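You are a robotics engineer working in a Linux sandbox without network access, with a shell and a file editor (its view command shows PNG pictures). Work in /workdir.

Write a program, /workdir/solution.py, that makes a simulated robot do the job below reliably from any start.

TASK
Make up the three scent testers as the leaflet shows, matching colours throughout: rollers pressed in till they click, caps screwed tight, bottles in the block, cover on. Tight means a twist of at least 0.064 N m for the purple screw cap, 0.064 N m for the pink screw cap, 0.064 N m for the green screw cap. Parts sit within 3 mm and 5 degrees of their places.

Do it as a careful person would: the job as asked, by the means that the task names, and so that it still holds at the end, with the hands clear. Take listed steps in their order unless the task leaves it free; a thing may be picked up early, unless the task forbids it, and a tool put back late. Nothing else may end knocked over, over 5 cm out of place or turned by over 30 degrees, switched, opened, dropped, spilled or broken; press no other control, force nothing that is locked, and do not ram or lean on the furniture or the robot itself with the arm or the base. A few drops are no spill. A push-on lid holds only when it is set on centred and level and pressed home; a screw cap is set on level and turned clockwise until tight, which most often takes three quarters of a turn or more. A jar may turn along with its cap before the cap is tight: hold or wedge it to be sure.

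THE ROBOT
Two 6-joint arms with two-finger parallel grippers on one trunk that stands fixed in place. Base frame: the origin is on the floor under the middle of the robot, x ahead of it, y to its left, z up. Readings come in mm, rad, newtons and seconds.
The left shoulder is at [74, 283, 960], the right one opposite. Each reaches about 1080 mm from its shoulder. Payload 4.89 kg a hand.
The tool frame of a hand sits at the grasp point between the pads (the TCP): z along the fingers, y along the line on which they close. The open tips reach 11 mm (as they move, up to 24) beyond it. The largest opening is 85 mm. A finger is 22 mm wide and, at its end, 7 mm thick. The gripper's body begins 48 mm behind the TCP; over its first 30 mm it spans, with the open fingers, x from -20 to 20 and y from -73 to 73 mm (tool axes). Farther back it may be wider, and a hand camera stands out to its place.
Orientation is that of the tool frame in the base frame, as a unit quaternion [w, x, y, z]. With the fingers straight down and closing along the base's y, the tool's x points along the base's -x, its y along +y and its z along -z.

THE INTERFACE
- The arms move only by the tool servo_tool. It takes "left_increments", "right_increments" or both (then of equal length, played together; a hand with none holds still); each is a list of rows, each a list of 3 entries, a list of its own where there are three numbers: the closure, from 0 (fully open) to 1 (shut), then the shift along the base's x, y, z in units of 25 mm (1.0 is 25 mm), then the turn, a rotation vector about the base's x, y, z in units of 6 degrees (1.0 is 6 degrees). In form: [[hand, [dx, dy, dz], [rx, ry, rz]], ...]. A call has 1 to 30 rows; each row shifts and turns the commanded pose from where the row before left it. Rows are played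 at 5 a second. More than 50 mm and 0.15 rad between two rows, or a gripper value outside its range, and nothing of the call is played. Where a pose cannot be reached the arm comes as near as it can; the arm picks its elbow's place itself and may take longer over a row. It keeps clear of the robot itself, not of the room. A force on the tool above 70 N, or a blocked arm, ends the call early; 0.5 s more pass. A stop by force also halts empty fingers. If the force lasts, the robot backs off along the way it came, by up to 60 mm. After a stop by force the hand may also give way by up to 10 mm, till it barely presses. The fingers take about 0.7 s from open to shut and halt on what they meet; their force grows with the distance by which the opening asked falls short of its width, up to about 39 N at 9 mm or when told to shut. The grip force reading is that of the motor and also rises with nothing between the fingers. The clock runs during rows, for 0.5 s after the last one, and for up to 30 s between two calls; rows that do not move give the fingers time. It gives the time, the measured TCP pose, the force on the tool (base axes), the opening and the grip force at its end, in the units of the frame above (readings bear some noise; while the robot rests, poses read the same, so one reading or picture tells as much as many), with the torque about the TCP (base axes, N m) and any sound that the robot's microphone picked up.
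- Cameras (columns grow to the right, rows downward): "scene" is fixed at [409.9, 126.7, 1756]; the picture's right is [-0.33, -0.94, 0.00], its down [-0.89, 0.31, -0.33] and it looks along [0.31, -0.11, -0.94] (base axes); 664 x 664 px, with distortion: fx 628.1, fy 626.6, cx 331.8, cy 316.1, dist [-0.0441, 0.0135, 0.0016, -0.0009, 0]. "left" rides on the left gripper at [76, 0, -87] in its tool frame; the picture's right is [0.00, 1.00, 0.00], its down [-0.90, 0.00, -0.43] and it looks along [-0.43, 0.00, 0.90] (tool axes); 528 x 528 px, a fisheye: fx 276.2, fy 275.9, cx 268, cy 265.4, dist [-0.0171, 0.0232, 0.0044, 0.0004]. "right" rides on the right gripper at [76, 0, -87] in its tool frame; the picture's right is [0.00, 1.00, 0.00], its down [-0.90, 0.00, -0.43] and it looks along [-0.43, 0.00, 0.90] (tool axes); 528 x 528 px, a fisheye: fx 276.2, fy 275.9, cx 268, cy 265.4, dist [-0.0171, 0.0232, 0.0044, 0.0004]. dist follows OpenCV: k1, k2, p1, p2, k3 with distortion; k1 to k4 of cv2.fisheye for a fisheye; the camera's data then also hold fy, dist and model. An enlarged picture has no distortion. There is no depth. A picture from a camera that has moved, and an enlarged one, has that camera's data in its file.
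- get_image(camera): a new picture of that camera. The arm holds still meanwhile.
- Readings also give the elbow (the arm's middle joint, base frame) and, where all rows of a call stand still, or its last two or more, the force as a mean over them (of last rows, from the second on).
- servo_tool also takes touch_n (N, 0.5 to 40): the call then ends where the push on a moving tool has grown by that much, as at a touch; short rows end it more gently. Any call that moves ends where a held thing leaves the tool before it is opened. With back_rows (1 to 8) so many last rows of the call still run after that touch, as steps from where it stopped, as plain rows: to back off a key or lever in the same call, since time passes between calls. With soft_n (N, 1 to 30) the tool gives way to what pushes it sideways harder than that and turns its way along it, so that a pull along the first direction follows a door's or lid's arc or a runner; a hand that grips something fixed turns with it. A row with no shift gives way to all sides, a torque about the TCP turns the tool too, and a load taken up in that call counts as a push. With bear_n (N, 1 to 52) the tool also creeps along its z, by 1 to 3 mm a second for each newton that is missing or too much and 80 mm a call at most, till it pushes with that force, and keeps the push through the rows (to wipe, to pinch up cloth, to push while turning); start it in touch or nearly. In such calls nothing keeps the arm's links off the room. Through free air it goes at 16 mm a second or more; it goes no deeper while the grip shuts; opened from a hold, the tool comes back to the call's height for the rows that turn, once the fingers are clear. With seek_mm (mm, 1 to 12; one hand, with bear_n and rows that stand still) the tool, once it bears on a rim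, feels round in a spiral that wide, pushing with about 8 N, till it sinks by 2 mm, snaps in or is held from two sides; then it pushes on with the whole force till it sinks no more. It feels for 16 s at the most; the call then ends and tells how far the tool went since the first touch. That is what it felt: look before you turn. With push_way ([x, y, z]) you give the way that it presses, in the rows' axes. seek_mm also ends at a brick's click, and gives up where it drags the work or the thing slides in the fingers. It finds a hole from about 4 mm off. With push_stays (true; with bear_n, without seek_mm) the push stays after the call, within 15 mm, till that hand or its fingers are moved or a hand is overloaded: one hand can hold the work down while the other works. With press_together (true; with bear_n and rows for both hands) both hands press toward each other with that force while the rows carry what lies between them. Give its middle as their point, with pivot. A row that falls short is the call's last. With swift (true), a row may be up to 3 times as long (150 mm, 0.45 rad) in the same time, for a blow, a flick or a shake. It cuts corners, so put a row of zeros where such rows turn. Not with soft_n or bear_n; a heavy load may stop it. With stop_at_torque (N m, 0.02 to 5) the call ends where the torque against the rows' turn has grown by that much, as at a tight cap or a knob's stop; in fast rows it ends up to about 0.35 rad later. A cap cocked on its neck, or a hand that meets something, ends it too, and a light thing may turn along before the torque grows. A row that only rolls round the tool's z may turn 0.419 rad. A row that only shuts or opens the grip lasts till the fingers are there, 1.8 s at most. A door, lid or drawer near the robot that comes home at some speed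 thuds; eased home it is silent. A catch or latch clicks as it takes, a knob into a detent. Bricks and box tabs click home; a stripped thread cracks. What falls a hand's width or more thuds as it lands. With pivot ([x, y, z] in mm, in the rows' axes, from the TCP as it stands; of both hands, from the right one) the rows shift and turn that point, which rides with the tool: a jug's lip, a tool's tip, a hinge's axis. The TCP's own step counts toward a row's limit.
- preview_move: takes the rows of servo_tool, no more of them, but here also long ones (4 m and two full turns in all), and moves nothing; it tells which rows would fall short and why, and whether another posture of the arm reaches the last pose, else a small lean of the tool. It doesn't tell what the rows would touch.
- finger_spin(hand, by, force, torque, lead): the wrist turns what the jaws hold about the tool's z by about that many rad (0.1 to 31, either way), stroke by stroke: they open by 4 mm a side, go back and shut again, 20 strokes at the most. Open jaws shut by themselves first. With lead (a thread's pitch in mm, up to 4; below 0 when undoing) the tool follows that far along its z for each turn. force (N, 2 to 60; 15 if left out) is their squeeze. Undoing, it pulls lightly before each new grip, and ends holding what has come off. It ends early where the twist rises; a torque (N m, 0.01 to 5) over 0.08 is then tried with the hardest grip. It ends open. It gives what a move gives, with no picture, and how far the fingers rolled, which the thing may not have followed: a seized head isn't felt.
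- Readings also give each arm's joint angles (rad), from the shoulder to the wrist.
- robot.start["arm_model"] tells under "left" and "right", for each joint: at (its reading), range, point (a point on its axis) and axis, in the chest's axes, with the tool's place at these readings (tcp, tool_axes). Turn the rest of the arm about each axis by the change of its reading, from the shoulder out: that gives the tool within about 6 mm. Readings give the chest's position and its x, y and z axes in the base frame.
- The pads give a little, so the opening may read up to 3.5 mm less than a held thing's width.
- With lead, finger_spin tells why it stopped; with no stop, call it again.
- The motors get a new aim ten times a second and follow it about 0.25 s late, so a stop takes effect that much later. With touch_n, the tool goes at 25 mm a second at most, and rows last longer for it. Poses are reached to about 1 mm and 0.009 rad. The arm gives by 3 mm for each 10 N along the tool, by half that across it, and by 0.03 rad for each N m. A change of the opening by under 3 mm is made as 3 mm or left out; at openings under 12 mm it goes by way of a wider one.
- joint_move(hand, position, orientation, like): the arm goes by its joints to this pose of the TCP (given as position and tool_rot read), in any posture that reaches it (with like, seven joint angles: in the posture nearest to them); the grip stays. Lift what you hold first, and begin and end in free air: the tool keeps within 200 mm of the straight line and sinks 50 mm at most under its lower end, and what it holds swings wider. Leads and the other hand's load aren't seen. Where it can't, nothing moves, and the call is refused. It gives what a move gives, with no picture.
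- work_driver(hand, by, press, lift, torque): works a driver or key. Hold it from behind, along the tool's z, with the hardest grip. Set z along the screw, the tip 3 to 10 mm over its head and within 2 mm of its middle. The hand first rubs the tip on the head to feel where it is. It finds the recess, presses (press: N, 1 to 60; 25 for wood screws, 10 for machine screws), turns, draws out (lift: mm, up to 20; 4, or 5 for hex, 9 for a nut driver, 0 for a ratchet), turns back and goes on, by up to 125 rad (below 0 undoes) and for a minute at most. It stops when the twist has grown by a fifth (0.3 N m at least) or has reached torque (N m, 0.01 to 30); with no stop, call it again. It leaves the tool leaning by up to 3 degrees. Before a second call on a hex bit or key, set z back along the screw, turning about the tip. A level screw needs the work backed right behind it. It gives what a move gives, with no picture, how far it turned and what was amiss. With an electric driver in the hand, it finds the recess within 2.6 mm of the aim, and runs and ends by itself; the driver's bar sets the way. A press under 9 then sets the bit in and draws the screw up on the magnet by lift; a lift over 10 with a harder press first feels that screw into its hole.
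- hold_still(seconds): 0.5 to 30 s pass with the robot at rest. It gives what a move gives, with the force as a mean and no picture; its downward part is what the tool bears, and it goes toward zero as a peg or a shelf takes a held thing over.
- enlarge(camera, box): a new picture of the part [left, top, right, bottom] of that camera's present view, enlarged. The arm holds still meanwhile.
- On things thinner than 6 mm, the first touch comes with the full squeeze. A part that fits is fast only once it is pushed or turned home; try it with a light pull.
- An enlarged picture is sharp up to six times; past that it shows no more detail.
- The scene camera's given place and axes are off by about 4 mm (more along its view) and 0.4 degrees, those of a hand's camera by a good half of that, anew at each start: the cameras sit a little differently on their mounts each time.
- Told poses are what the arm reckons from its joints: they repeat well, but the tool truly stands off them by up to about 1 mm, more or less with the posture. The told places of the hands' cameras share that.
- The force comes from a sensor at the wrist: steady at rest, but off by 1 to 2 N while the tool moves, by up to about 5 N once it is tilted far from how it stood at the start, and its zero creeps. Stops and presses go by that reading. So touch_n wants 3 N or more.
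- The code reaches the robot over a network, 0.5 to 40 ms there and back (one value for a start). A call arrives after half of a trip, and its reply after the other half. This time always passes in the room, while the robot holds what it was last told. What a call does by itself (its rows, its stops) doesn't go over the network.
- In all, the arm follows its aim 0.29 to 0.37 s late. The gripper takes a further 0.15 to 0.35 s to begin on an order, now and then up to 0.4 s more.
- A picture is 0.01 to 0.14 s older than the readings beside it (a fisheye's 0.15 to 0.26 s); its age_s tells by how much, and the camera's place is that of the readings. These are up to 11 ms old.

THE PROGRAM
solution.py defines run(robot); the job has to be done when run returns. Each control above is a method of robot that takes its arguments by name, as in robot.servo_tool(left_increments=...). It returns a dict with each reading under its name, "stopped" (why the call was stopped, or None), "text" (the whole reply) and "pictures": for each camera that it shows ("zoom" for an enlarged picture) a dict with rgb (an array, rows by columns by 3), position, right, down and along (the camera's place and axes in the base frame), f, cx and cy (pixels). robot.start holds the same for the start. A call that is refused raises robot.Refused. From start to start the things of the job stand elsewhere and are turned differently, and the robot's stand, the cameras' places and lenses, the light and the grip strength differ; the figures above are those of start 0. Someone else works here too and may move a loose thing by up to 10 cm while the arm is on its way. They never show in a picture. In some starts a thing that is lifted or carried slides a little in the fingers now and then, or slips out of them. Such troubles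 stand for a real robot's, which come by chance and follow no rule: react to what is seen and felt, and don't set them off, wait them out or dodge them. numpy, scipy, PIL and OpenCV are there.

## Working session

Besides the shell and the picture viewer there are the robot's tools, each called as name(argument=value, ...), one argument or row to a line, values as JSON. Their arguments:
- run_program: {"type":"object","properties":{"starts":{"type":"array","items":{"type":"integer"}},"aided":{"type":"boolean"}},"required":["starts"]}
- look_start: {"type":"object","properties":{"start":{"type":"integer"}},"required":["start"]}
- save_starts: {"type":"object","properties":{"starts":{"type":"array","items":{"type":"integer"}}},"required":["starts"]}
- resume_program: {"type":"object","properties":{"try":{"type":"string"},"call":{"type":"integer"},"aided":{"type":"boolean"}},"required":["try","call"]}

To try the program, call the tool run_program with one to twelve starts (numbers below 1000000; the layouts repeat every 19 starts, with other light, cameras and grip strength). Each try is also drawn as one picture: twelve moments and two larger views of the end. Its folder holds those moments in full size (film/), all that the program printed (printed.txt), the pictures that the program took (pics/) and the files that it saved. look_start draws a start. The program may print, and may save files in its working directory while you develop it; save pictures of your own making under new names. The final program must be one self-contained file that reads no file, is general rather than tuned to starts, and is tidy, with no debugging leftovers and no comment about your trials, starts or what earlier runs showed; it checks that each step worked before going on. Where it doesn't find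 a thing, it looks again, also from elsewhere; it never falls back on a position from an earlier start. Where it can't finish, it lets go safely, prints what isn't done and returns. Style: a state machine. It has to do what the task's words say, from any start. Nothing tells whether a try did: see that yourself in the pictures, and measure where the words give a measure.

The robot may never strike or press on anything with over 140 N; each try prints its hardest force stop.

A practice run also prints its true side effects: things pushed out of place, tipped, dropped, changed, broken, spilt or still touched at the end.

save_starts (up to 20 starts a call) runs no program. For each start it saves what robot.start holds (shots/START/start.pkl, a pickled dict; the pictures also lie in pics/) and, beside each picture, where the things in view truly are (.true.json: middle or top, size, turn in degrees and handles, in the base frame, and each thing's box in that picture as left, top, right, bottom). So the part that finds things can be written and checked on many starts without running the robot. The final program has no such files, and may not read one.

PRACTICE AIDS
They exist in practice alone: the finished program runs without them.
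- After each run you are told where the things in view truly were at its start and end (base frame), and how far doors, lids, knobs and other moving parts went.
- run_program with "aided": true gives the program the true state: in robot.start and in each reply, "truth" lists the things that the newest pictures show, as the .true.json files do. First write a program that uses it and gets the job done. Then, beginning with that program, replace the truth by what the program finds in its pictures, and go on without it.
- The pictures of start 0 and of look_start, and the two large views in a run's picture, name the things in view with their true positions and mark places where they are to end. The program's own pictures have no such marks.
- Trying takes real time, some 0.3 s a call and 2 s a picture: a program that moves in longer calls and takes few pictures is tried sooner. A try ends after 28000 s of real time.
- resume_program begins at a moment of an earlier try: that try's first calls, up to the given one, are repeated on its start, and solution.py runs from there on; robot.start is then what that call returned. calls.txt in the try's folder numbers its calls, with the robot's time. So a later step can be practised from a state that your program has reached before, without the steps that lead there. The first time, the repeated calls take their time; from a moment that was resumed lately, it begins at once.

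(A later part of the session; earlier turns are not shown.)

```bash
cd /workdir && ls && wc -l src/*.py && cat build.sh && cat dev/inject.py && cat dev/tail.py
```

```text
build.sh
dev
mont.py
pics
runs
shots
solution.py
src
start0
  235 src/a_geometry.py
   92 src/b_hand.py
  372 src/c_vision.py
  120 src/d_arm.py
  343 src/e_planning.py
  463 src/f_job.py
 1625 total
#!/bin/sh
cd /workdir; cat src/[a-f]_*.py > solution.py
[ "$1" = final ] || cat dev/tail.py >> solution.py
python3 -c "import solution" && wc -l solution.py

# ---- fault injection: (kind, grip is tester, n-th such delivery, tilt about tool y in deg, height of foot)
SETBACKS=12
INJECT={('bottle',False,1):(55,8),('cap',False,1):(None,25),('bottle',True,2):(-50,10),('roller',False,3):(None,60)}
COUNT=Counter()
_deliver=Job.deliver
def deliver(job):
    arm=job.holder; t=arm.load; key=(t.kind,t.grip is GRIPS['tester']); COUNT[key]+=1
    what=INJECT.get((*key,COUNT[key]))
    if not what: return _deliver(job)
    tilt,h=what; print('INJECT',t,what)
    if tilt:
        for rest in job.world.rests(t,t.pose.p):
            if job.world.is_free(t,upright(rest.p),55): break
        job.move(arm,arm.pose.moved((rest.p-t.pose.p)*[1,1,0]))
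        Rm=turn(arm.pose.R[:,1]*tilt*DEG); foot=t.pose.p
        arm.follow([Pose(foot+Rm@(arm.pose.p-foot)+UP*(BENCH+h+10-foot[2]),Rm@arm.pose.R)])
    else: arm.follow([arm.pose.moved(UP*(h-32))])
    t.put(None); arm.open_to(50); arm.open_to(50); arm.follow([arm.pose.moved(UP*40)])
    raise Trouble('injected drop')
Job.deliver=deliver


# ================================================================ development aids
import pickle, time, builtins
np.set_printoptions(precision=1, suppress=True, linewidth=220)
NAMES={'bottle':'%s tester bottle','cap':'%s screw cap','roller':'%s roller','block':'tester block','cover':'clear cover','rack':'roller rack'}
_fe=fit_edges
def fit_edges(m,s,r):
    x,sh=_fe(m,s,r); Dev.share=sh; return x,sh
_tb=trace_block
def trace_block(v,b):
    Dev.share=-1; return _tb(v,b)
class Dev:
    truth={}; fresh=set(); clock=0; calls=0; job=None; shots=[]; tag=''
def tname(t): return NAMES[t.kind]%t.colour if t.colour else NAMES[t.kind]
LOG=[]
def say(*a): LOG.append(' '.join(map(str,('%4.0f #%d'%(Dev.clock,Dev.calls),*a))))
def print(*a): say(*a); builtins.print(*a)
class Spy:
    def __init__(s,r): s.r=r; s.start=r.start; s.Refused=r.Refused; s.note(r.start)
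    def note(s,r):
        Dev.clock=r.get('clock',Dev.clock)
        if r.get('pictures') and r.get('truth') is not None:
            Dev.fresh={t['name'] for t in r['truth']}
            for t in r['truth']:
                old=Dev.truth.get(t['name']); Dev.truth[t['name']]=t
                th=Dev.job and next((x for x in Dev.job.world.things if tname(x)==t['name']),None)
                if old and th and th.base is None and np.linalg.norm(np.subtract(old['centre'],t['centre']))>8 and (th.pose is None or np.linalg.norm(th.middle-t['centre'])>8):
                    say('   ** truth moved',t['name'],old['centre'],'->',t['centre'],t['yaw'],t['tilt'])
        return r
    def servo_tool(s,**k):
        r=s.note(s.r.servo_tool(**k)); Dev.calls+=1
        ex=[l for l in r['text'].split('\n') if l and not l.startswith(('clock','left_','right_','chest','left joints','right joints'))]
        h='left' if 'left_increments' in k else 'right'
        ex=[e for e in ex if not e.startswith('hardest')]
        if any('leant' in e for e in ex): builtins.print(Dev.calls,ex)
        if ex : say('   !!',['touch' if 'as was asked' in e else e[:200] for e in ex],r[h+'_position'],r[h+'_force'])
        return r
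    def enlarge(s,**k):
        Dev.calls+=1; return s.note(s.r.enlarge(**k))
def err(t):
    T=Dev.truth.get(tname(t))
    if not T or tname(t) not in Dev.fresh or t.pose is None: return ''
    if t.lying: y=wrap(bearing(t.pose.R[:,2])+np.pi*(t.kind=='cap')-T['yaw']*DEG)/DEG
    elif t.colour: y=0
    else: y=(wrap(bearing(t.pose.R[:,0])-T['yaw']*DEG)/DEG+90)%180-90
    return 'err %s %.0f tilt %s'%(t.middle-T['centre'],y,T['tilt'])
def keep(tag,view,things,arm):
    Dev.shots.append(dict(tag=tag,call=Dev.calls,png=cv2.imencode('.jpg',view.rgb,[1,97])[1],f=view.f,centre=view.centre,camera=(view.camera.p,view.camera.R),clear=np.packbits(view.clear),
        hand=(arm.pose.p,arm.pose.R,arm.width),things=[(t.kind,t.colour,t.pose and (t.pose.p,t.pose.R),isinstance(t.base,Thing) and str(t.base)) for t in things],truth={n:Dev.truth[n] for n in Dev.fresh}))
_view=Arm.view
def view(arm,w):
    Dev.view=_view(arm,w); Dev.arm=arm; return Dev.view
Arm.view=view
def wrapm(name,after=None,before=None):
    f=getattr(Job,name,None)
    if not f: return
    def g(job,*a,**k):
        if before: before(job,*a)
        r=None
        try:
            r=f(job,*a,**k); return r
        finally:
            if after: after(job,r,*a)
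    setattr(Job,name,g)
def a_block(job,r,arm,goal):
    b=job.world.block; keep('block',Dev.view,b.group(),arm)
    say('  block',b.pose.p[:2],'%.1f'%(bearing(b.pose.R[:,0])/DEG),'z %.1f'%(b.pose.p[2]-750),err(b)[:-7],'%.2f'%Dev.share)
def a_loose(job,r,arm,t):
    keep('loose',Dev.view,t.group(),arm); say('  hover',t,err(t),{k[:2]:round(float(v),2) for k,v in Dev.view.agreement([t]).items()},end_contrast(Dev.view,t) if t.kind=='cap' else '')
def a_search(job,r):
    say('searched; missing',[str(t) for t in job.missing])
    for t in job.world.things:
        T=Dev.truth.get(tname(t))
        if T and t.pose and t.base is None:
            Dev.fresh.add(tname(t)); e=err(t)
            if np.linalg.norm((t.middle-T['centre'])[:2])>3 or abs(float(e.split()[-3]))>12: say('      ',t,e)
def a_lower(job,r,arm,goal,depth):
    say('  lowered',arm.pose.p-goal.p,'F',arm.force)
def b_lower(job,arm,goal,depth):
    held(arm,'held')
def held(arm,tag):
    t=arm.load; v=arm.look(t.middle,50 if t.colour else 110); keep(tag,v,t.group(),arm)
    T=Dev.truth.get(tname(t)); say('  '+tag,err(t),'tool',T and arm.pose.R.T@(T['centre']-t.middle),'w',arm.width,'F',arm.force)
wrapm('deliver',before=lambda job:held(job.holder,'lifted'))
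wrapm('sight_block',a_block); wrapm('sight_loose',a_loose); wrapm('search',a_search); wrapm('lower',a_lower,b_lower)
wrapm('scan',lambda job,r,arm:None)
wrapm('survey',lambda job,r:say('survey',job.world.edge,job.world.leaflet and job.world.leaflet.p))
wrapm('calibrate',lambda job,r:say('calibrated',[(a.mount.p-CAMERA.p,turn_between(CAMERA.R,a.mount.R)/DEG) for a in job.arms]))
wrapm('fetch',before=lambda job:say('FETCH',job.plan.thing,job.plan.arm.name,job.plan.lean,'%.0f'%job.plan.score,'' if job.plan.seat.base else 'to rest %s'%job.plan.seat.offset.p))
wrapm('grasp',lambda job,r,arm,goal,*a:say('  grasp',arm.width,arm.pose.p-goal.p))
wrapm('press',lambda job,r,t:say('PRESSED',t))
wrapm('screw',lambda job,r,t:say('SCREWED',t,t.offset.p))
wrapm('tighten',lambda job,r:say('TIGHTENED'))
_play=Arm.play
def play(arm,steps,**k):
    r=_play(arm,steps,**k)
    if 'bear_n' in k: say('   bore',k['bear_n'],'z %.1f'%arm.pose.p[2],arm.force,arm.twist)
    Dev.tw.append(arm.twist); return r
Dev.tw=[]; Arm.play=play
wrapm('twist',lambda job,r,*a:say('  twist',r,Dev.tw),lambda job,*a:Dev.tw.clear())
_init=Job.__init__
def init(job,robot): _init(job,robot); Dev.job=job
Job.__init__=init
_run=run; SETBACKS=7
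def run(robot):
    t0=time.process_time()
    try: _run(Spy(robot))
    finally:
        say('cpu %.0f'%(time.process_time()-t0),Dev.job.setbacks); pickle.dump(Dev.shots,open('shots.pkl','wb')); open('log.txt','w').write('\n'.join(LOG)+'\n')
```

```bash
cd /workdir && cat src/a_geometry.py src/b_hand.py
```

```text
"""Make up three scent testers: bottles into the block, rollers pressed in, caps screwed tight, cover on.

Lengths are in mm, angles in rad and places in the robot's base frame unless said otherwise.
A part's own frame has its origin at its foot and z upward, as the part stands when assembled.
"""
import itertools
from collections import Counter, namedtuple
from contextlib import contextmanager
from functools import cached_property, lru_cache, partial

import cv2
import numpy as np
from scipy.optimize import least_squares
from scipy.spatial.distance import cdist
from scipy.spatial.transform import Rotation

DEG = np.pi / 180
UP = np.array([0.0, 0.0, 1.0])
BENCH = 750.0                           # height of the bench top
COLOURS = ("purple", "pink", "green")   # in the order of the block's holes


class Trouble(Exception):
    """A step did not go as it should."""


# ---------------------------------------------------------------------------------------------- geometry

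def unit(v):
    return np.asarray(v, float) / max(np.linalg.norm(v), 1e-12)


def heading(angle):
    return np.array([np.cos(angle), np.sin(angle), 0.0])


def bearing(v):
    return np.arctan2(v[1], v[0])


def wrap(angle):
    return (angle + np.pi) % (2 * np.pi) - np.pi


def turn(vector):
    return cv2.Rodrigues(np.asarray(vector, float))[0]


def turn_between(start, end):
    return Rotation.from_matrix(end @ start.T).as_rotvec()


def tool(azimuth, lean=0.0):
    """Tool axes with the camera's side toward the azimuth and the fingers swung from straight down toward it."""
    x = np.cos(lean) * heading(azimuth) + np.sin(lean) * UP
    z = np.sin(lean) * heading(azimuth) - np.cos(lean) * UP
    return np.column_stack([x, heading(azimuth - np.pi / 2), z])


class Pose:
    """A place p with axes R."""

    def __init__(self, p=(0, 0, 0), R=np.eye(3)):
        self.p, self.R = np.array(p, float), R

    def __matmul__(self, other):
        return Pose(self.at(other.p), self.R @ other.R)

    def inverse(self):
        return Pose(-self.p @ self.R, self.R.T)

    def at(self, points):
        return self.p + np.asarray(points, float) @ self.R.T

    def local(self, points):
        return (np.asarray(points, float) - self.p) @ self.R

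    def moved(self, shift):
        return Pose(self.p + shift, self.R)

    def backed(self, distance):
        return self.moved(-distance * self.R[:, 2])

    def lifted_to(self, height):
        return self.moved(UP * max(height - self.p[2], 0))

    def varied(self, x):
        """Shifted by x[:3] and turned by x[3:] in its own axes."""
        return self @ Pose(x[:3], turn(x[3:]))


def upright(place, yaw=0.0, height=BENCH):
    return Pose([place[0], place[1], height], turn(yaw * UP))


def box(x, y, z):
    return np.array(list(itertools.product(x, y, z)), float)


def rings(*profile):
    """Points round the z axis for each (height, radius)."""
    angles = np.arange(0, 360, 12) * DEG
    return np.concatenate([np.column_stack([r * np.cos(angles), r * np.sin(angles), np.full(len(angles), z)])
                           for z, r in profile])


def shell(x, y, z, spacing):
    """Points over the sides and top of a box, as balls (x, y, z, radius) without size."""
    points = box(*(np.linspace(a, b, int((b - a) / spacing) + 2) for a, b in (x, y, z)))
    outer = np.isin(points[:, 0], x) | np.isin(points[:, 1], y) | (points[:, 2] == z[1])
    return np.column_stack([points[outer], np.zeros(outer.sum())])


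def beads(*spans):
    """Balls (x, y, z, radius) that fill each stretch (from, to, radius) of the z axis."""
    return np.array([[0, 0, z, r] for a, b, r in spans
                     for z in np.linspace(a + r / 2, b - r / 2, int((b - a) / r * 1.5) + 1)])


# ---------------------------------------------------------------------------------------------- the parts

BLOCK_TOP, HOLE_FLOOR, COVER_SEAT = 30.0, 8.0, 16.0                     # heights over the block's foot
MOUTH, ROLLER_SEAT, CAP_REST, CAP_HOME = 58.0, 50.0, 51.0, 46.5         # heights over a bottle's foot
HOLES, HOLE_RADIUS = (-42.0, 0.0, 42.0), 13.05                          # along the block
LEDGE = 4.0                                                             # round the block, for the cover to sit on
STRIP_Y = -18.6                                                         # the block's colour marks, beside its holes
LEAFLET_WIDTH = 330.0

# size: length, width, height; skin: convex pieces with their look ("own" is the part's colour); bulk: balls
Shape = namedtuple("Shape", "size skin bulk")
SHAPES = {
    "bottle": Shape((25, 25, 58),
                    [(None, rings((0, 12), (6, 12.5))), ("own", rings((6, 12.6), (38, 12.6))),
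                     ("glass", rings((38, 12.5), (41, 12.5), (46, 8.3))), ("glass", rings((46, 8.3), (58, 8.3)))],
                    beads((0, 40, 12.5), (44, 56, 8.3))),
    "roller": Shape((15, 15, 23.4),
                    [("pale", rings((0, 4.8), (1, 5.5), (8, 5.5))), ("own", rings((8, 7.5), (18, 6.7), (19.5, 5.4))),
                     (None, rings((19.5, 4.7), (21.8, 3.7), (23.4, 1)))],
                    beads((0, 8, 5.5), (8, 20, 7.5))),
    "cap": Shape((23, 23, 31), [("own", rings((0, 11.5), (29.7, 11.5), (31, 10.2)))], beads((2, 29, 11.7))),
    "block": Shape((144, 54, 30),
                   [(colour, box((x - 16, x + 16), (STRIP_Y - 3, STRIP_Y + 3), (BLOCK_TOP,)))
                    for colour, x in zip(COLOURS, HOLES)],
                   np.vstack([shell((-72, 72), (-27, 27), (4, 16), 12), shell((-68, 68), (-23, 23), (22, 30), 9)])),
    "cover": Shape((144, 54, 78), [], shell((-72, 72), (-27, 27), (0, 78), 12)),
    "rack": Shape((125, 44, 13), [], shell((-62.5, 62.5), (-22, 22), (5, 13), 9)),
}
SUNK = {"bottle": BLOCK_TOP - HOLE_FLOOR, "roller": MOUTH - ROLLER_SEAT}   # how much of a seated part is out of sight

# low: how far over the part's foot the fingers end; width: gripped; opening: to go round it;
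# leans of the tool against the part's axis: to take it standing, to take it lying, and only to set it elsewhere
Grip = namedtuple("Grip", "low width opening standing lying makeshift")
GRIPS = {
    "bottle": Grip(46, 16.3, 30, (0, 15, 30), (76, 62, 50), (90, -90)),
    "tester": Grip(CAP_HOME + 19, 22.4, 31, (0,), (76, 62, 50), (90, -90)),
    "body": Grip(8, 24.8, 50, (78,), (), ()),
    "roller": Grip(7.5, 13.9, 22, (0,), (78, 74), (94, -94, 106, -106, -82)),
    "cap": Grip(5, 22.4, 31, (0, 20), (72, 60, 48), (90, -90, 112, -112, -68)),
    "cover": Grip(58, 54, 74, (0, 12, -12, 22, -22), (), ()),
    "block": Grip(20, 46, 56, (0, 12, -12, 22, -22), (), ()),
    "rack": Grip(3, 44, 56, (0, 12, -12), (), ()),
}
HEADSTAND_LEANS = (140, 128)   # to lay down a part that stands upside down


class Thing:
    """A part that rests on the bench or rides on a base (another part or a hand); its pose is None while unknown."""

    def __init__(self, kind, colour=None):
        self.kind, self.colour, self.shape, self.grip = kind, colour, SHAPES[kind], GRIPS[kind]
        self.base, self.offset, self.riders = None, None, []

    def __str__(self):
        return f"{self.colour} {self.kind}" if self.colour else self.kind

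    @property
    def pose(self):
        return self.offset if self.base is None else self.base.pose and self.base.pose @ self.offset

    @property
    def middle(self):
        return self.pose.at(UP * self.shape.size[2] / 2)

    @property
    def lying(self):
        return abs(self.pose.R[2, 2]) < 0.5

    def put(self, pose, base=None):
        if self.base:
            self.base.riders.remove(self)
        if base:
            base.riders.append(self)
        self.base, self.offset = base, base.pose.inverse() @ pose if base else pose

    def group(self):
        return [self] + [part for rider in self.riders for part in rider.group()]

    def corners(self):
        x, y, z = self.shape.size
        return self.pose.at(box((-x / 2, x / 2), (-y / 2, y / 2), (0, z)))

    def pieces(self):
        seated = isinstance(self.base, Thing)
        if seated and self.kind == "roller" and len(self.base.riders) > 1:
            return []
        floor, pose = [-np.inf, -np.inf, SUNK.get(self.kind, 0) * seated], self.pose
        return [(self.colour if look == "own" else look, pose.at(np.maximum(points, floor)))
                for look, points in self.shape.skin]

    def balls(self):
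        return np.column_stack([self.pose.at(self.shape.bulk[:, :3]), self.shape.bulk[:, 3]])


def lying_pose(kind, place, yaw):
    """A round part on its side with its middle over the place and its top end toward the yaw."""
    width, _, length = SHAPES[kind].size
    axes = turn(yaw * UP) @ turn([0, (94 if kind == "roller" else 90) * DEG, 0])
    return Pose([place[0], place[1], BENCH + width / 2 - 0.3 * (kind == "roller")], axes).backed(length / 2)


def resting_poses(kind, place):
    """The ways in which a round part may rest at a place: a list of the usual poses and one of the others."""
    lying, standing = [lying_pose(kind, place, yaw) for yaw in np.arange(0, 360, 30) * DEG], [upright(place)]
    return (standing, [pose.moved(10 * pose.R[:, 2]) for pose in lying]) if kind == "bottle" else (lying, standing)


@contextmanager
def in_thought(things):
    """Lets things be moved about for a while and then puts them back as they were."""
    before = [(thing.base, thing.offset, list(thing.riders)) for thing in things]
    try:
        yield
    finally:
        for thing, state in zip(things, before):
            thing.base, thing.offset, thing.riders = state


# ---------------------------------------------------------------------------------------------- the robot's build

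SIDES = {"left": 1, "right": -1}
CAMERA = Pose([75.7, 0, -87.3], np.array([[0, -0.9029, -0.4299], [1, 0, 0], [0, -0.4299, 0.9029]]))
FISHEYE_F, FISHEYE_CENTRE, FISHEYE_SIZE = 276.0, np.array([266.0, 265.0]), 528
OPEN = 85.0
REACH = 807.0           # from the shoulder to the wrist, with the elbow still a little bent
ROLL_LIMIT = 3.02
SLANT_LIMITS = -0.985, 0.85   # across the arm's plane: outward the wrist gets flat, inward the hand meets the forearm

Posture = namedtuple("Posture", "slack out roll slant joints")


def tip_reach(width):
    """How far the fingertips stand beyond the TCP at this opening."""
    return np.sqrt(57.15 ** 2 - (width / 2 - 5.9) ** 2) - 32.85


def finger_boxes(width):
    """Lower and upper corners, in tool axes, of the boxes that make up the finger on the +y side."""
    y, tip = width / 2, tip_reach(width)
    return np.array([[[-11, y, tip - 38], [11, y + 7, tip]],
                     [[-8, y, tip - 38], [8, y + 14, tip - 7]],
                     [[-20, y + 2, -42], [20, min(y + 38, 73), tip - 38]],
                     [[-20, 14, -100], [20, 67 + width / 14, -42]]])


@lru_cache(maxsize=None)
def hand_boxes(width):
    """The boxes of the whole hand: both fingers from their tips back, then palm, body, camera and plug."""
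    finger = finger_boxes(width)
    body = [[[-20, -14, -75], [20, 14, -48]], [[-36, -36, -100], [36, 36, -75]],
            [[38, -16, -127], [101, 16, -85]], [[-55, -20, -124], [-30, 20, -84]]]
    return np.concatenate([np.stack([finger, np.sort(finger * [1, -1, 1], axis=1)], 1).reshape(-1, 2, 3), body])


@lru_cache(maxsize=None)
def hand_corners(width):
    return np.array([box(*limits.T) for limits in hand_boxes(width)])


def in_sight(pose, width, load, points):
    """Which points the camera of a hand at this pose sees past the fingers and their load (balls in tool axes)."""
    rays = pose.local(points) - CAMERA.p
    bulk = [(load[:, :3] - load[:, 3:]).min(0, initial=0), (load[:, :3] + load[:, 3:]).max(0, initial=0)]
    crossings = (np.array([*hand_boxes(int(width))[:9], bulk]) - CAMERA.p) / (rays[:, None, None] + 1e-9)
    hidden = (np.maximum(crossings.min(2).max(2), 0) < np.minimum(crossings.max(2).min(2), 1)).any(1)
    return ~hidden & (rays @ CAMERA.R[:, 2] > np.cos(0.8) * np.linalg.norm(rays, axis=1))


def posture(side, pose):
    """The arm at a tool pose: reach to spare and its direction, wrist roll, the tool's slant, joint places."""
    shoulder = np.array([60, 420 * side, 960.0])
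    z = pose.R[:, 2]
    wrist = pose.p - 242 * z
    span = wrist - shoulder
    out = heading(bearing(span) + side * np.arcsin(min(134 / np.hypot(span[0], span[1]), 1)))
    link = unit((z @ out) * UP - z[2] * out)
    knuckle = wrist - 100 * link
    r, h = (knuckle - shoulder) @ out, knuckle[2] - shoulder[2]
    rise = np.arctan2(h, r) + np.arccos(min((r * r + h * h + 425 ** 2 - 392 ** 2) / (850 * np.hypot(r, h)), 1))
    elbow = shoulder + 425 * (np.cos(rise) * out + np.sin(rise) * UP)
    joints = [pose.p - 125 * z, wrist - 15 * z, knuckle - 15 * link, shoulder + r * out + h * UP, elbow]
    return Posture(np.sqrt(REACH ** 2 - h * h) - r, out, np.arctan2(link @ pose.R[:, 1], -link @ pose.R[:, 0]),
                   side * (z[1] * out[0] - z[0] * out[1]), np.array(joints))


def link_balls(joints):
    """Balls that cover the arm from behind the gripper to the elbow."""
    return np.vstack([np.linspace([*a, radii[0]], [*b, radii[1]], count) for a, b, count, radii
                      in zip(joints, joints[1:], (4, 4, 4, 10), ((42, 46), (50, 58), (58, 78), (62, 56)))])


def coordinates(side, pose):
    """Place, azimuth, slant and lean of a tool pose, with the azimuth counted along the wrist's range."""
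    angles = Rotation.from_matrix(pose.R @ tool(0).T).as_euler("ZXY")
    near = np.pi - posture(side, pose).roll
    return np.array([*pose.p, near + wrap(angles[0] - near), *angles[1:]])


def within_reach(side, numbers):
    """The tool pose with these coordinates, drawn in and turned back as far as the arm's length and wrist ask."""
    def pose(azimuth):
        return Pose(numbers[:3], Rotation.from_euler("ZXY", [azimuth, *numbers[4:]]).as_matrix() @ tool(0))

    out = bearing(posture(side, pose(numbers[3])).out)
    dead = np.arctan2(np.tan(np.pi - ROLL_LIMIT + 0.03), np.cos(numbers[5]))
    turned = pose(np.clip(numbers[3], out + dead, out + 2 * np.pi - dead))
    arm = posture(side, turned)
    return turned.moved(arm.out * min(arm.slack + 2, 0))
```

```bash
cd /workdir && cat src/c_vision.py
```

```text
# ---------------------------------------------------------------------------------------------- seeing

HOLLOW = 0.1        # log contrast from which the end of a cap counts as open
COVER_BEVEL = 0.7   # how far inside its sides the cover's top is seen to end


def ramp(*values):
    """+1 where all the values are well over zero, -1 where one is well under."""
    return np.clip(np.minimum.reduce(values), -1, 1).astype(np.float32)


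class View:
    """An enlarged (distortion-free) picture, with the pose of its camera."""

    def __init__(self, picture, camera):
        self.rgb, self.f, self.camera = picture["rgb"], picture["f"], camera
        self.centre = np.array([picture["cx"], picture["cy"]])
        self.clear = np.ones(self.rgb.shape[:2], np.uint8)

    def project(self, points):
        v = self.camera.local(points)
        return self.centre + self.f * v[..., :2] / np.maximum(v[..., 2:], 1)

    def on_level(self, pixel, height):
        ray = self.camera.R @ np.append(pixel - self.centre, self.f)
        return self.camera.p + ray * (height - self.camera.p[2]) / min(ray[2], -1e-6)

    def shows(self, point):
        u, v = self.project(point).astype(int)
        return 0 <= v < self.clear.shape[0] and 0 <= u < self.clear.shape[1] and bool(self.clear[v, u])

    def hide(self, points):
        """Disregard what lies behind the convex body with these corners."""
        outline = cv2.convexHull(self.project(points).astype(np.int32))
        cv2.fillConvexPoly(self.clear, outline, 0)
        cv2.polylines(self.clear, [outline], True, 0, 5)

    def flatten(self, image, frame, half, step):
        """The image as it would lie in the xy plane of a frame, out to half each way; rows follow y."""
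        corners = np.array([[-1, -1], [1, -1], [1, 1], [-1, 1]], np.float32)
        pixels = self.project(frame.at(np.column_stack([corners * 40, np.zeros(4)]))).astype(np.float32)
        warp = cv2.getPerspectiveTransform((corners * 40 + half) / np.float32(step), pixels)
        return cv2.warpPerspective(image, warp, (int(2 * half / step),) * 2,
                                   flags=cv2.INTER_LINEAR | cv2.WARP_INVERSE_MAP, borderMode=cv2.BORDER_REPLICATE)

    @cached_property
    def tones(self):
        """Log ratios of red to green and of green to blue, and log brightness."""
        red, green, blue = cv2.split(np.log(cv2.GaussianBlur(self.rgb.astype(np.float32), (0, 0), 0.9) + 8))
        return red - green - 0.02, green - blue - 0.04, (red + green + blue) / 3

    @cached_property
    def warmth(self):
        """Log saturation toward the bench's own hue, which the clear cover lowers."""
        a, b, _ = self.tones
        return np.log(np.maximum(a + 0.6 * b, 0) + 0.08)

    @cached_property
    def looks(self):
        """For each look, a map from -1 (surely not) to +1 (surely so)."""
        a, b, light = self.tones
        bench = (a > 0.08) & (b > 0.3 * a) & (b < 1.2 * a) & (light > 4)
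        usual_warmth, usual_light = ((np.median(self.warmth[bench]), np.median(light[bench]))
                                     if bench.mean() > 0.03 else (-0.6, 4.9))
        green, violet, blue = (-a - 0.14) / 0.08, (0.2 * a - b - 0.07) / 0.06, (-b - 0.55 * a - 0.1) / 0.04
        plain = np.minimum(-green, -violet)
        shaded = np.minimum((usual_light - 0.8 - light) / 0.2, 0.5)   # lit by the red bench alone, purple looks pink
        maps = {"green": ramp(green, b / 0.05),
                "purple": ramp(violet, np.maximum(blue, shaded), (a + 0.02) / 0.05),
                "pink": ramp(violet, -blue, (a - 0.08) / 0.05),
                "wood": ramp((b - 1.25 * a - 0.04) / 0.05, (b - 0.16) / 0.05, plain, (a + 0.03) / 0.04),
                "pale": ramp((usual_warmth - 0.62 - self.warmth) / 0.3, plain, (light - usual_light + 1) / 0.2),
                "glass": 0.5 * ramp(np.maximum((usual_light - 0.7 - light) / 0.2, (b - 0.42) / 0.08), plain),
                "bench": ramp((a - 0.06) / 0.04, (1.3 * a - b) / 0.04, plain)}
        return {look: value * self.clear for look, value in maps.items()}

    def blobs(self, colour, least):
        """Centres of the patches of a colour with at least that many pixels."""
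        mask = cv2.morphologyEx(np.uint8(self.looks[colour] > 0.3), cv2.MORPH_OPEN, np.ones((3, 3), np.uint8))
        _, _, stats, centres = cv2.connectedComponentsWithStats(mask)
        return centres[1:][stats[1:, cv2.CC_STAT_AREA] >= least]

    def paint(self, pieces):
        """Lay convex pieces over the picture, the first on top; gives for each look [agreement, pixels]."""
        free, sums = self.clear.copy(), {}
        for look, points in pieces:
            pixels = self.project(points)
            left, top = np.maximum(pixels.min(0), 0).astype(int)
            right, bottom = np.minimum(pixels.max(0) + 2, free.shape[::-1]).astype(int)
            if right <= left or bottom <= top:
                continue
            window = free[top:bottom, left:right]
            mask = np.zeros_like(window)
            cv2.fillConvexPoly(mask, cv2.convexHull(np.int32((pixels - (left, top)) * 16)), 1, shift=4)
            mask &= window
            window -= mask
            if look:
                count = cv2.countNonZero(mask)
                mean = cv2.mean(self.looks[look][top:bottom, left:right], mask)[0]
                sums[look] = sums.get(look, 0) + np.array([mean * count, count])
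        return sums

    def in_order(self, pieces):
        """Pieces from near to far, with those that lie flat on a surface last."""
        return sorted(pieces, key=lambda piece: (np.ptp(piece[1][:, 2]) < 0.01,
                                                 np.linalg.norm(piece[1].mean(0) - self.camera.p)))

    def agreement(self, things, company=()):
        """For each look of the things, how well it is seen (-1 to 1), if their company leaves enough of it in sight."""
        pieces = [(look if part in things else None, points) for part in {*things, *company} for look, points in part.pieces()]
        pixel = np.linalg.norm(things[0].middle - self.camera.p) / self.f
        return {look: total / count for look, (total, count) in self.paint(self.in_order(pieces)).items()
                if count * pixel ** 2 > 25}

    def fit(self, pieces, frame, steps, finest):
        """Vary the pieces in the axes of a frame, by steps that shrink, till they explain the picture best.

        Gives the six numbers of the change, and the agreement summed in square mm."""
        local = [(look, frame.local(points)) for look, points in self.in_order(pieces)]

        def judge(x):
            varied = frame.varied(x)
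            return sum(total for total, _ in self.paint([(look, varied.at(points)) for look, points in local]).values())

        x, scale = np.zeros(6), 1.0
        best = judge(x)
        while scale >= finest:
            before = best
            for axis, sign in itertools.product(np.flatnonzero(steps), (1, -1)):
                for _ in range(3):
                    trial = x + np.eye(6)[axis] * sign * scale * steps[axis]
                    score = judge(trial)
                    if score <= best:
                        break
                    x, best = trial, score
            if best - before < 0.002 * abs(best) + 1:
                scale /= 2
        return x, best * (self.camera.local(frame.p)[2] / self.f) ** 2


def fit_edges(model, spread, reaches):
    """Find the six numbers x that lay straight edges on rising slopes of the pictures.

    model(x) lists (image, pixels on the edges, pixels further along them, pixels beside them on the high side).
    Gives x and the share of the points that have a slope right under them."""
    x = np.zeros(6)
    for reach in reaches:
        found, offsets = [], np.arange(-reach, reach + 0.1, 0.5)
        for image, on, further, beside in model(x):
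            normal = (further - on)[:, ::-1] * [1, -1]
            normal *= (np.sign(np.sum((beside - on) * normal, 1)) / np.linalg.norm(normal, axis=1))[:, None]
            track = np.float32(on[:, None] + offsets[:, None] * normal[:, None])
            profile = cv2.remap(image, track, None, cv2.INTER_LINEAR, borderMode=cv2.BORDER_REPLICATE)
            slope = cv2.GaussianBlur(np.gradient(profile, axis=1), (13, 5), 2, sigmaY=1)
            weight = np.maximum(slope - 0.7 * slope.max(1, keepdims=True), 0)
            weight *= abs(offsets - offsets[slope.argmax(1), None]) < 4
            seen = weight.sum(1) > 0
            found.append((on + (weight @ offsets / (weight.sum(1) + 1e-9))[:, None] * normal, normal, seen))

        def misses(x):
            return np.concatenate([np.sum((part[1] - edge) * normal, 1)[seen]
                                   for part, (edge, normal, seen) in zip(model(x), found)])

        x = least_squares(lambda x: np.append(misses(x) * 5 / reach, x / spread), x, loss="soft_l1", x_scale=spread).x
    return x, np.sum(abs(misses(x)) < 2) / sum(len(seen) for _, _, seen in found)


def edge_points(*edges):
    """Points on straight edges (from, to, outward, count), further along them, and beside them."""
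    on = np.concatenate([np.linspace(a, b, n) for a, b, _, n in edges])
    along = np.concatenate([[unit(np.subtract(b, a))] * n for a, b, _, n in edges])
    return np.array([on, on + along, on + np.concatenate([[out] * n for _, _, out, n in edges])])


def camera_mount(pictures):
    """The camera's true pose on the hand, from pictures of the open finger on the -y and on the +y side."""
    outline = edge_points(((9.5, 44, 9.85), (9.5, 47.8, 9.85), (0, 0, 1), 8),
                          ((-6, 42.66, 11), (6, 42.66, 11), (0, -1, 0), 14),
                          ((-11, 42.71, 4), (-11, 42.71, -22), (0, -1, 0), 24),
                          ((11, 49.27, 6.5), (11, 49.27, 3), (0, 1, 0), 6))
    reds = [np.float32(picture["rgb"][..., 0]) for picture in pictures]

    def model(x):
        return [(red, *View(picture, CAMERA.varied(x)).project(outline * [1, side, 1]))
                for red, picture, side in zip(reds, pictures, (-1, 1))]

    x, share = fit_edges(model, np.array([3, 3, 3, 0.005, 0.005, 0.005]), (60, 25, 10, 5))
    return CAMERA.varied(x), share


def find_rectangle(view, image, kind, near, half, allowed):
    """Search round a place for the top face of a box that is lower in the image than its surroundings.

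    Gives the box's pose and the contrast along its outline, from 0 to 1."""
    length, width, height = SHAPES[kind].size
    step, best = 2.0, (0.0, None)
    grid = np.stack(np.meshgrid(*[np.arange(int(2 * half / step)) * step - half] * 2, 0), -1)[:, :, 0]
    for yaw in np.arange(0, 180, 3) * DEG:
        frame = upright(near, yaw, BENCH + height)
        flat, score = view.flatten(image, frame, half, step), 0
        for axis, across, run in ((0, width, (int(length / step) | 1, 1)), (1, length, (1, int(width / step) | 1))):
            rise = cv2.blur(np.clip((np.roll(flat, -2, axis) - np.roll(flat, 2, axis)) / 0.3, -1, 1), run)
            shift = int(across / 2 / step)
            score = score + (np.roll(rise, -shift, axis) - np.roll(rise, shift, axis)) * (0.3, 0.2)[axis]
        score *= allowed(frame.at(grid))
        peak = np.unravel_index(score.argmax(), score.shape)
        if score[peak] > best[0]:
            best = score[peak], upright(frame.at(grid[peak]), yaw)
    return best[1], best[0]


def trace_cover(view, pose, spread):
    """The cover's pose refined from the outline of its top, and the share of that outline found."""
    x, y, z = np.array(SHAPES["cover"].size) / (2, 2, 1) - (0, COVER_BEVEL, 0)
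    end = np.sign(pose.local(view.camera.p)[0])
    outline = edge_points(*[((-x + 3, s * y, z), (x - 3, s * y, z), (0, s, 0), 40) for s in (-1, 1)],
                          ((end * x, -y + 3, z), (end * x, y - 3, z), (end, 0, 0), 30))
    outline = outline[:, [view.shows(point) for point in pose.at(outline[0])]]
    if outline.shape[1] < 20:
        return pose, 0.0
    scale = view.f / np.linalg.norm(pose.at([0, 0, z]) - view.camera.p)
    change, share = fit_edges(lambda v: [(view.warmth, *view.project(pose.varied(v).at(outline)))],
                              np.maximum(spread, 1e-5), [max(mm * scale, 4) for mm in (7, 3, 1.2)])
    return pose.varied(change), share


def block_outline(eye):
    """The edges at which the bright wood of the block's top ends, as seen from a place in its frame; see edge_points."""
    edges = []
    for axis, sign in itertools.product((0, 1), (-1, 1)):
        out, along = sign * np.eye(3)[axis], np.eye(3)[1 - axis]
        half, run = np.array(SHAPES["block"].size)[[axis, 1 - axis]] / 2 - LEDGE
        slant, middle = (eye @ out - half) / (eye[2] - BLOCK_TOP), half * out + BLOCK_TOP * UP
        if not -LEDGE / (BLOCK_TOP - COVER_SEAT) < slant < 0.1:   # else the ledge, just as bright, adjoins
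            edges.append((middle - (run - 2) * along, middle + (run - 2) * along, -out, int(run)))
    for x in HOLES:
        edges.append(((x - 14, STRIP_Y + 3, BLOCK_TOP), (x + 14, STRIP_Y + 3, BLOCK_TOP), (0, 1, 0), 14))
        edges += [((x + 16 * s, STRIP_Y - 2, BLOCK_TOP), (x + 16 * s, STRIP_Y + 2, BLOCK_TOP), (s, 0, 0), 6) for s in (-1, 1)]
        for angle in np.arange(0, 360, 10) * DEG:
            rim = [x, 0, BLOCK_TOP] + HOLE_RADIUS * heading(angle)
            edges.append((rim, rim + heading(angle + np.pi / 2), heading(angle), 1))
    return edge_points(*edges)


def trace_block(view, block):
    """Put the block exactly in place, by its colours and then by its edges; tells whether it was seen near its place."""
    with in_thought([block]):
        settle(view, block, 0.06)
        rough, shares = block.pose, list(view.agreement(block.group()).values())
        for _, points in pieces_of(block)[len(COLOURS):]:
            view.hide(points)
    if len(shares) < 2 or np.mean(shares) < 0.2:
        return False
    outline = block_outline(rough.local(view.camera.p))
    outline = outline[:, [view.shows(point) for point in rough.at(outline[2])]]
    if outline.shape[1] >= 40:
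        green, scale = np.float32(view.rgb[..., 1]), view.f / np.linalg.norm(rough.p - view.camera.p)
        change, share = fit_edges(lambda x: [(green, *view.project(rough.varied(x).at(outline)))],
                                  np.array([1, 1, 0.25, 0.0005, 0.0005, 0.02]), [max(mm * scale, 3) for mm in (2.2, 1.1)])
        if share > 0.6:
            block.put(rough.varied(change))
            return True
    if np.mean(shares) > 0.45:
        block.put(rough)
    return np.mean(shares) > 0.45


def pieces_of(thing):
    return [piece for part in thing.group() for piece in part.pieces()]


def settle(view, thing, finest=0.03):
    """Slide and turn a thing on the bench till it fits the picture; gives the agreement in square mm."""
    frame = upright(thing.middle, bearing(thing.pose.R[:, 2 if thing.lying else 0]), thing.middle[2])
    yaw_step = 0.03 if thing.kind == "block" else 0.2 * thing.lying
    change, area = view.fit(pieces_of(thing), frame, (3, 3, 0, 0, 0, yaw_step), finest)
    thing.put(frame.varied(change) @ frame.inverse() @ thing.pose)
    return area


def is_seen(view, thing, expected):
    """Whether the picture bears out a round part; its glass will do for a bottle that was expected there."""
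    shares = view.agreement(thing.group())
    if expected and shares.get("glass", 0) > 0.08 and shares.get(thing.colour, 0) > -0.6:
        return True
    return (shares.get(thing.colour, -1) > (0.25 if thing.kind == "bottle" else 0.35)
            and shares.get("pale", 1) > -0.4 and shares.get("glass", 1) > 0)


def identify(view, things, place, tumbled, expected=False):
    """Put that one of some round parts in place which explains the picture near a place best, and give it; or None.

    Bottles are taken to stand and other parts to lie, unless they may have tumbled."""
    def rough(thing, pose):
        thing.put(pose)
        return view.fit(pieces_of(thing), pose, np.zeros(6), 2)[1]

    best = 0, None, None
    for thing in things:
        with in_thought([thing]):
            for poses in resting_poses(thing.kind, place)[:1 + tumbled]:
                for pose in sorted(poses, key=partial(rough, thing))[-2:]:
                    thing.put(pose)
                    start, area = thing.middle, settle(view, thing, 0.12)
                    if area > best[0] and np.linalg.norm(thing.middle - start) < 16 and is_seen(view, thing, expected):
                        best = area, thing, thing.pose
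    _, thing, pose = best
    if thing:
        thing.put(pose)
        settle(view, thing)
    return thing


def block_guesses(view):
    """Poses of the block that suit a purple and a green patch, as its marks or as the parts in its outer holes."""
    for (height, aside), purple, green in itertools.product(((BLOCK_TOP, -STRIP_Y), (40, 0), (75, 0)),
                                                            view.blobs("purple", 10), view.blobs("green", 10)):
        ends = np.array([view.on_level(pixel, BENCH + height) for pixel in (purple, green)])
        if abs(np.linalg.norm(ends[1] - ends[0]) - np.ptp(HOLES)) < 12:
            yield upright(ends.mean(0), bearing(ends[1] - ends[0])) @ Pose([0, aside, 0])


def end_contrast(view, cap):
    """Which end of a cap faces the camera (0 foot, 1 top) and how much its rim differs from what lies within; or None."""
    facing = unit(view.camera.p - cap.middle) @ cap.pose.R[:, 2]
    if abs(facing) < 0.33:
        return None
    end, shifts = int(facing > 0), box(*[np.linspace(-1.2, 1.2, 7)] * 2, (0,))[:, None]
    rim, within = (cv2.remap(view.tones[2], np.float32(view.project(cap.pose.at(ring + shifts))), None, cv2.INTER_LINEAR)
                   for ring in (rings((end * cap.shape.size[2], radius)) for radius in (9.6, 7.5)))
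    return end, abs(rim - within).mean(1).min()


def turn_over(cap):
    """Swap the two ends of a cap."""
    middle = Pose(cap.middle, cap.pose.R @ turn([np.pi, 0, 0]))
    cap.put(middle.backed(cap.shape.size[2] / 2))


def orient_cap(view, cap):
    """Turn a cap end for end if the picture shows its opening at the top end, or none at the foot."""
    facing = end_contrast(view, cap)
    if facing and facing[0] == (facing[1] > HOLLOW):
        turn_over(cap)


def find_limits(views):
    """The x of the bench's near edge and the pose of the leaflet's foot, a long pale edge; or None."""
    step, half = 3.0, 600
    places = np.arange(int(2 * half / step)) * step - half

    def mosaic(images, frame):
        weights = [view.flatten(np.float32(np.pad(view.clear[1:-1, 1:-1], 1)), frame, half, step) for view in views]
        total = sum(view.flatten(image, frame, half, step) * w for view, image, w in zip(views, images, weights))
        return np.where(sum(weights) > 0.5, total, np.nan) / (sum(weights) + 1e-6)

    frame = upright((850, 0))
    bench = np.nan_to_num(mosaic([view.looks["bench"] for view in views], frame))[abs(places) < 350]
    edge = frame.p[0] + places[np.cumsum(np.median(bench, 0))[places < 100].argmin()]
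    lines = []
    for yaw in np.arange(-12, 13) * DEG:
        frame = upright((edge + 300, 0), yaw)
        flat = mosaic([view.warmth for view in views], frame)
        fall = np.clip(np.nan_to_num(np.roll(flat, 2, 1) - np.roll(flat, -2, 1)) / 0.8, -1, 1)
        line = cv2.blur(fall, (1, int(LEAFLET_WIDTH / step))) * (abs(places) < 180)
        merit = line - 0.002 * places - 0.002 * np.maximum(abs(places) - 150, 0)[:, None] - (line < 0.5)
        row, column = np.unravel_index(merit.argmax(), line.shape)
        lines.append((merit[row, column], line[row, column], upright(frame.at([places[column], places[row], 0]), yaw)))
    _, contrast, foot = max(lines, key=lambda line: line[0])
    return (edge, foot) if contrast >= 0.5 else None
```

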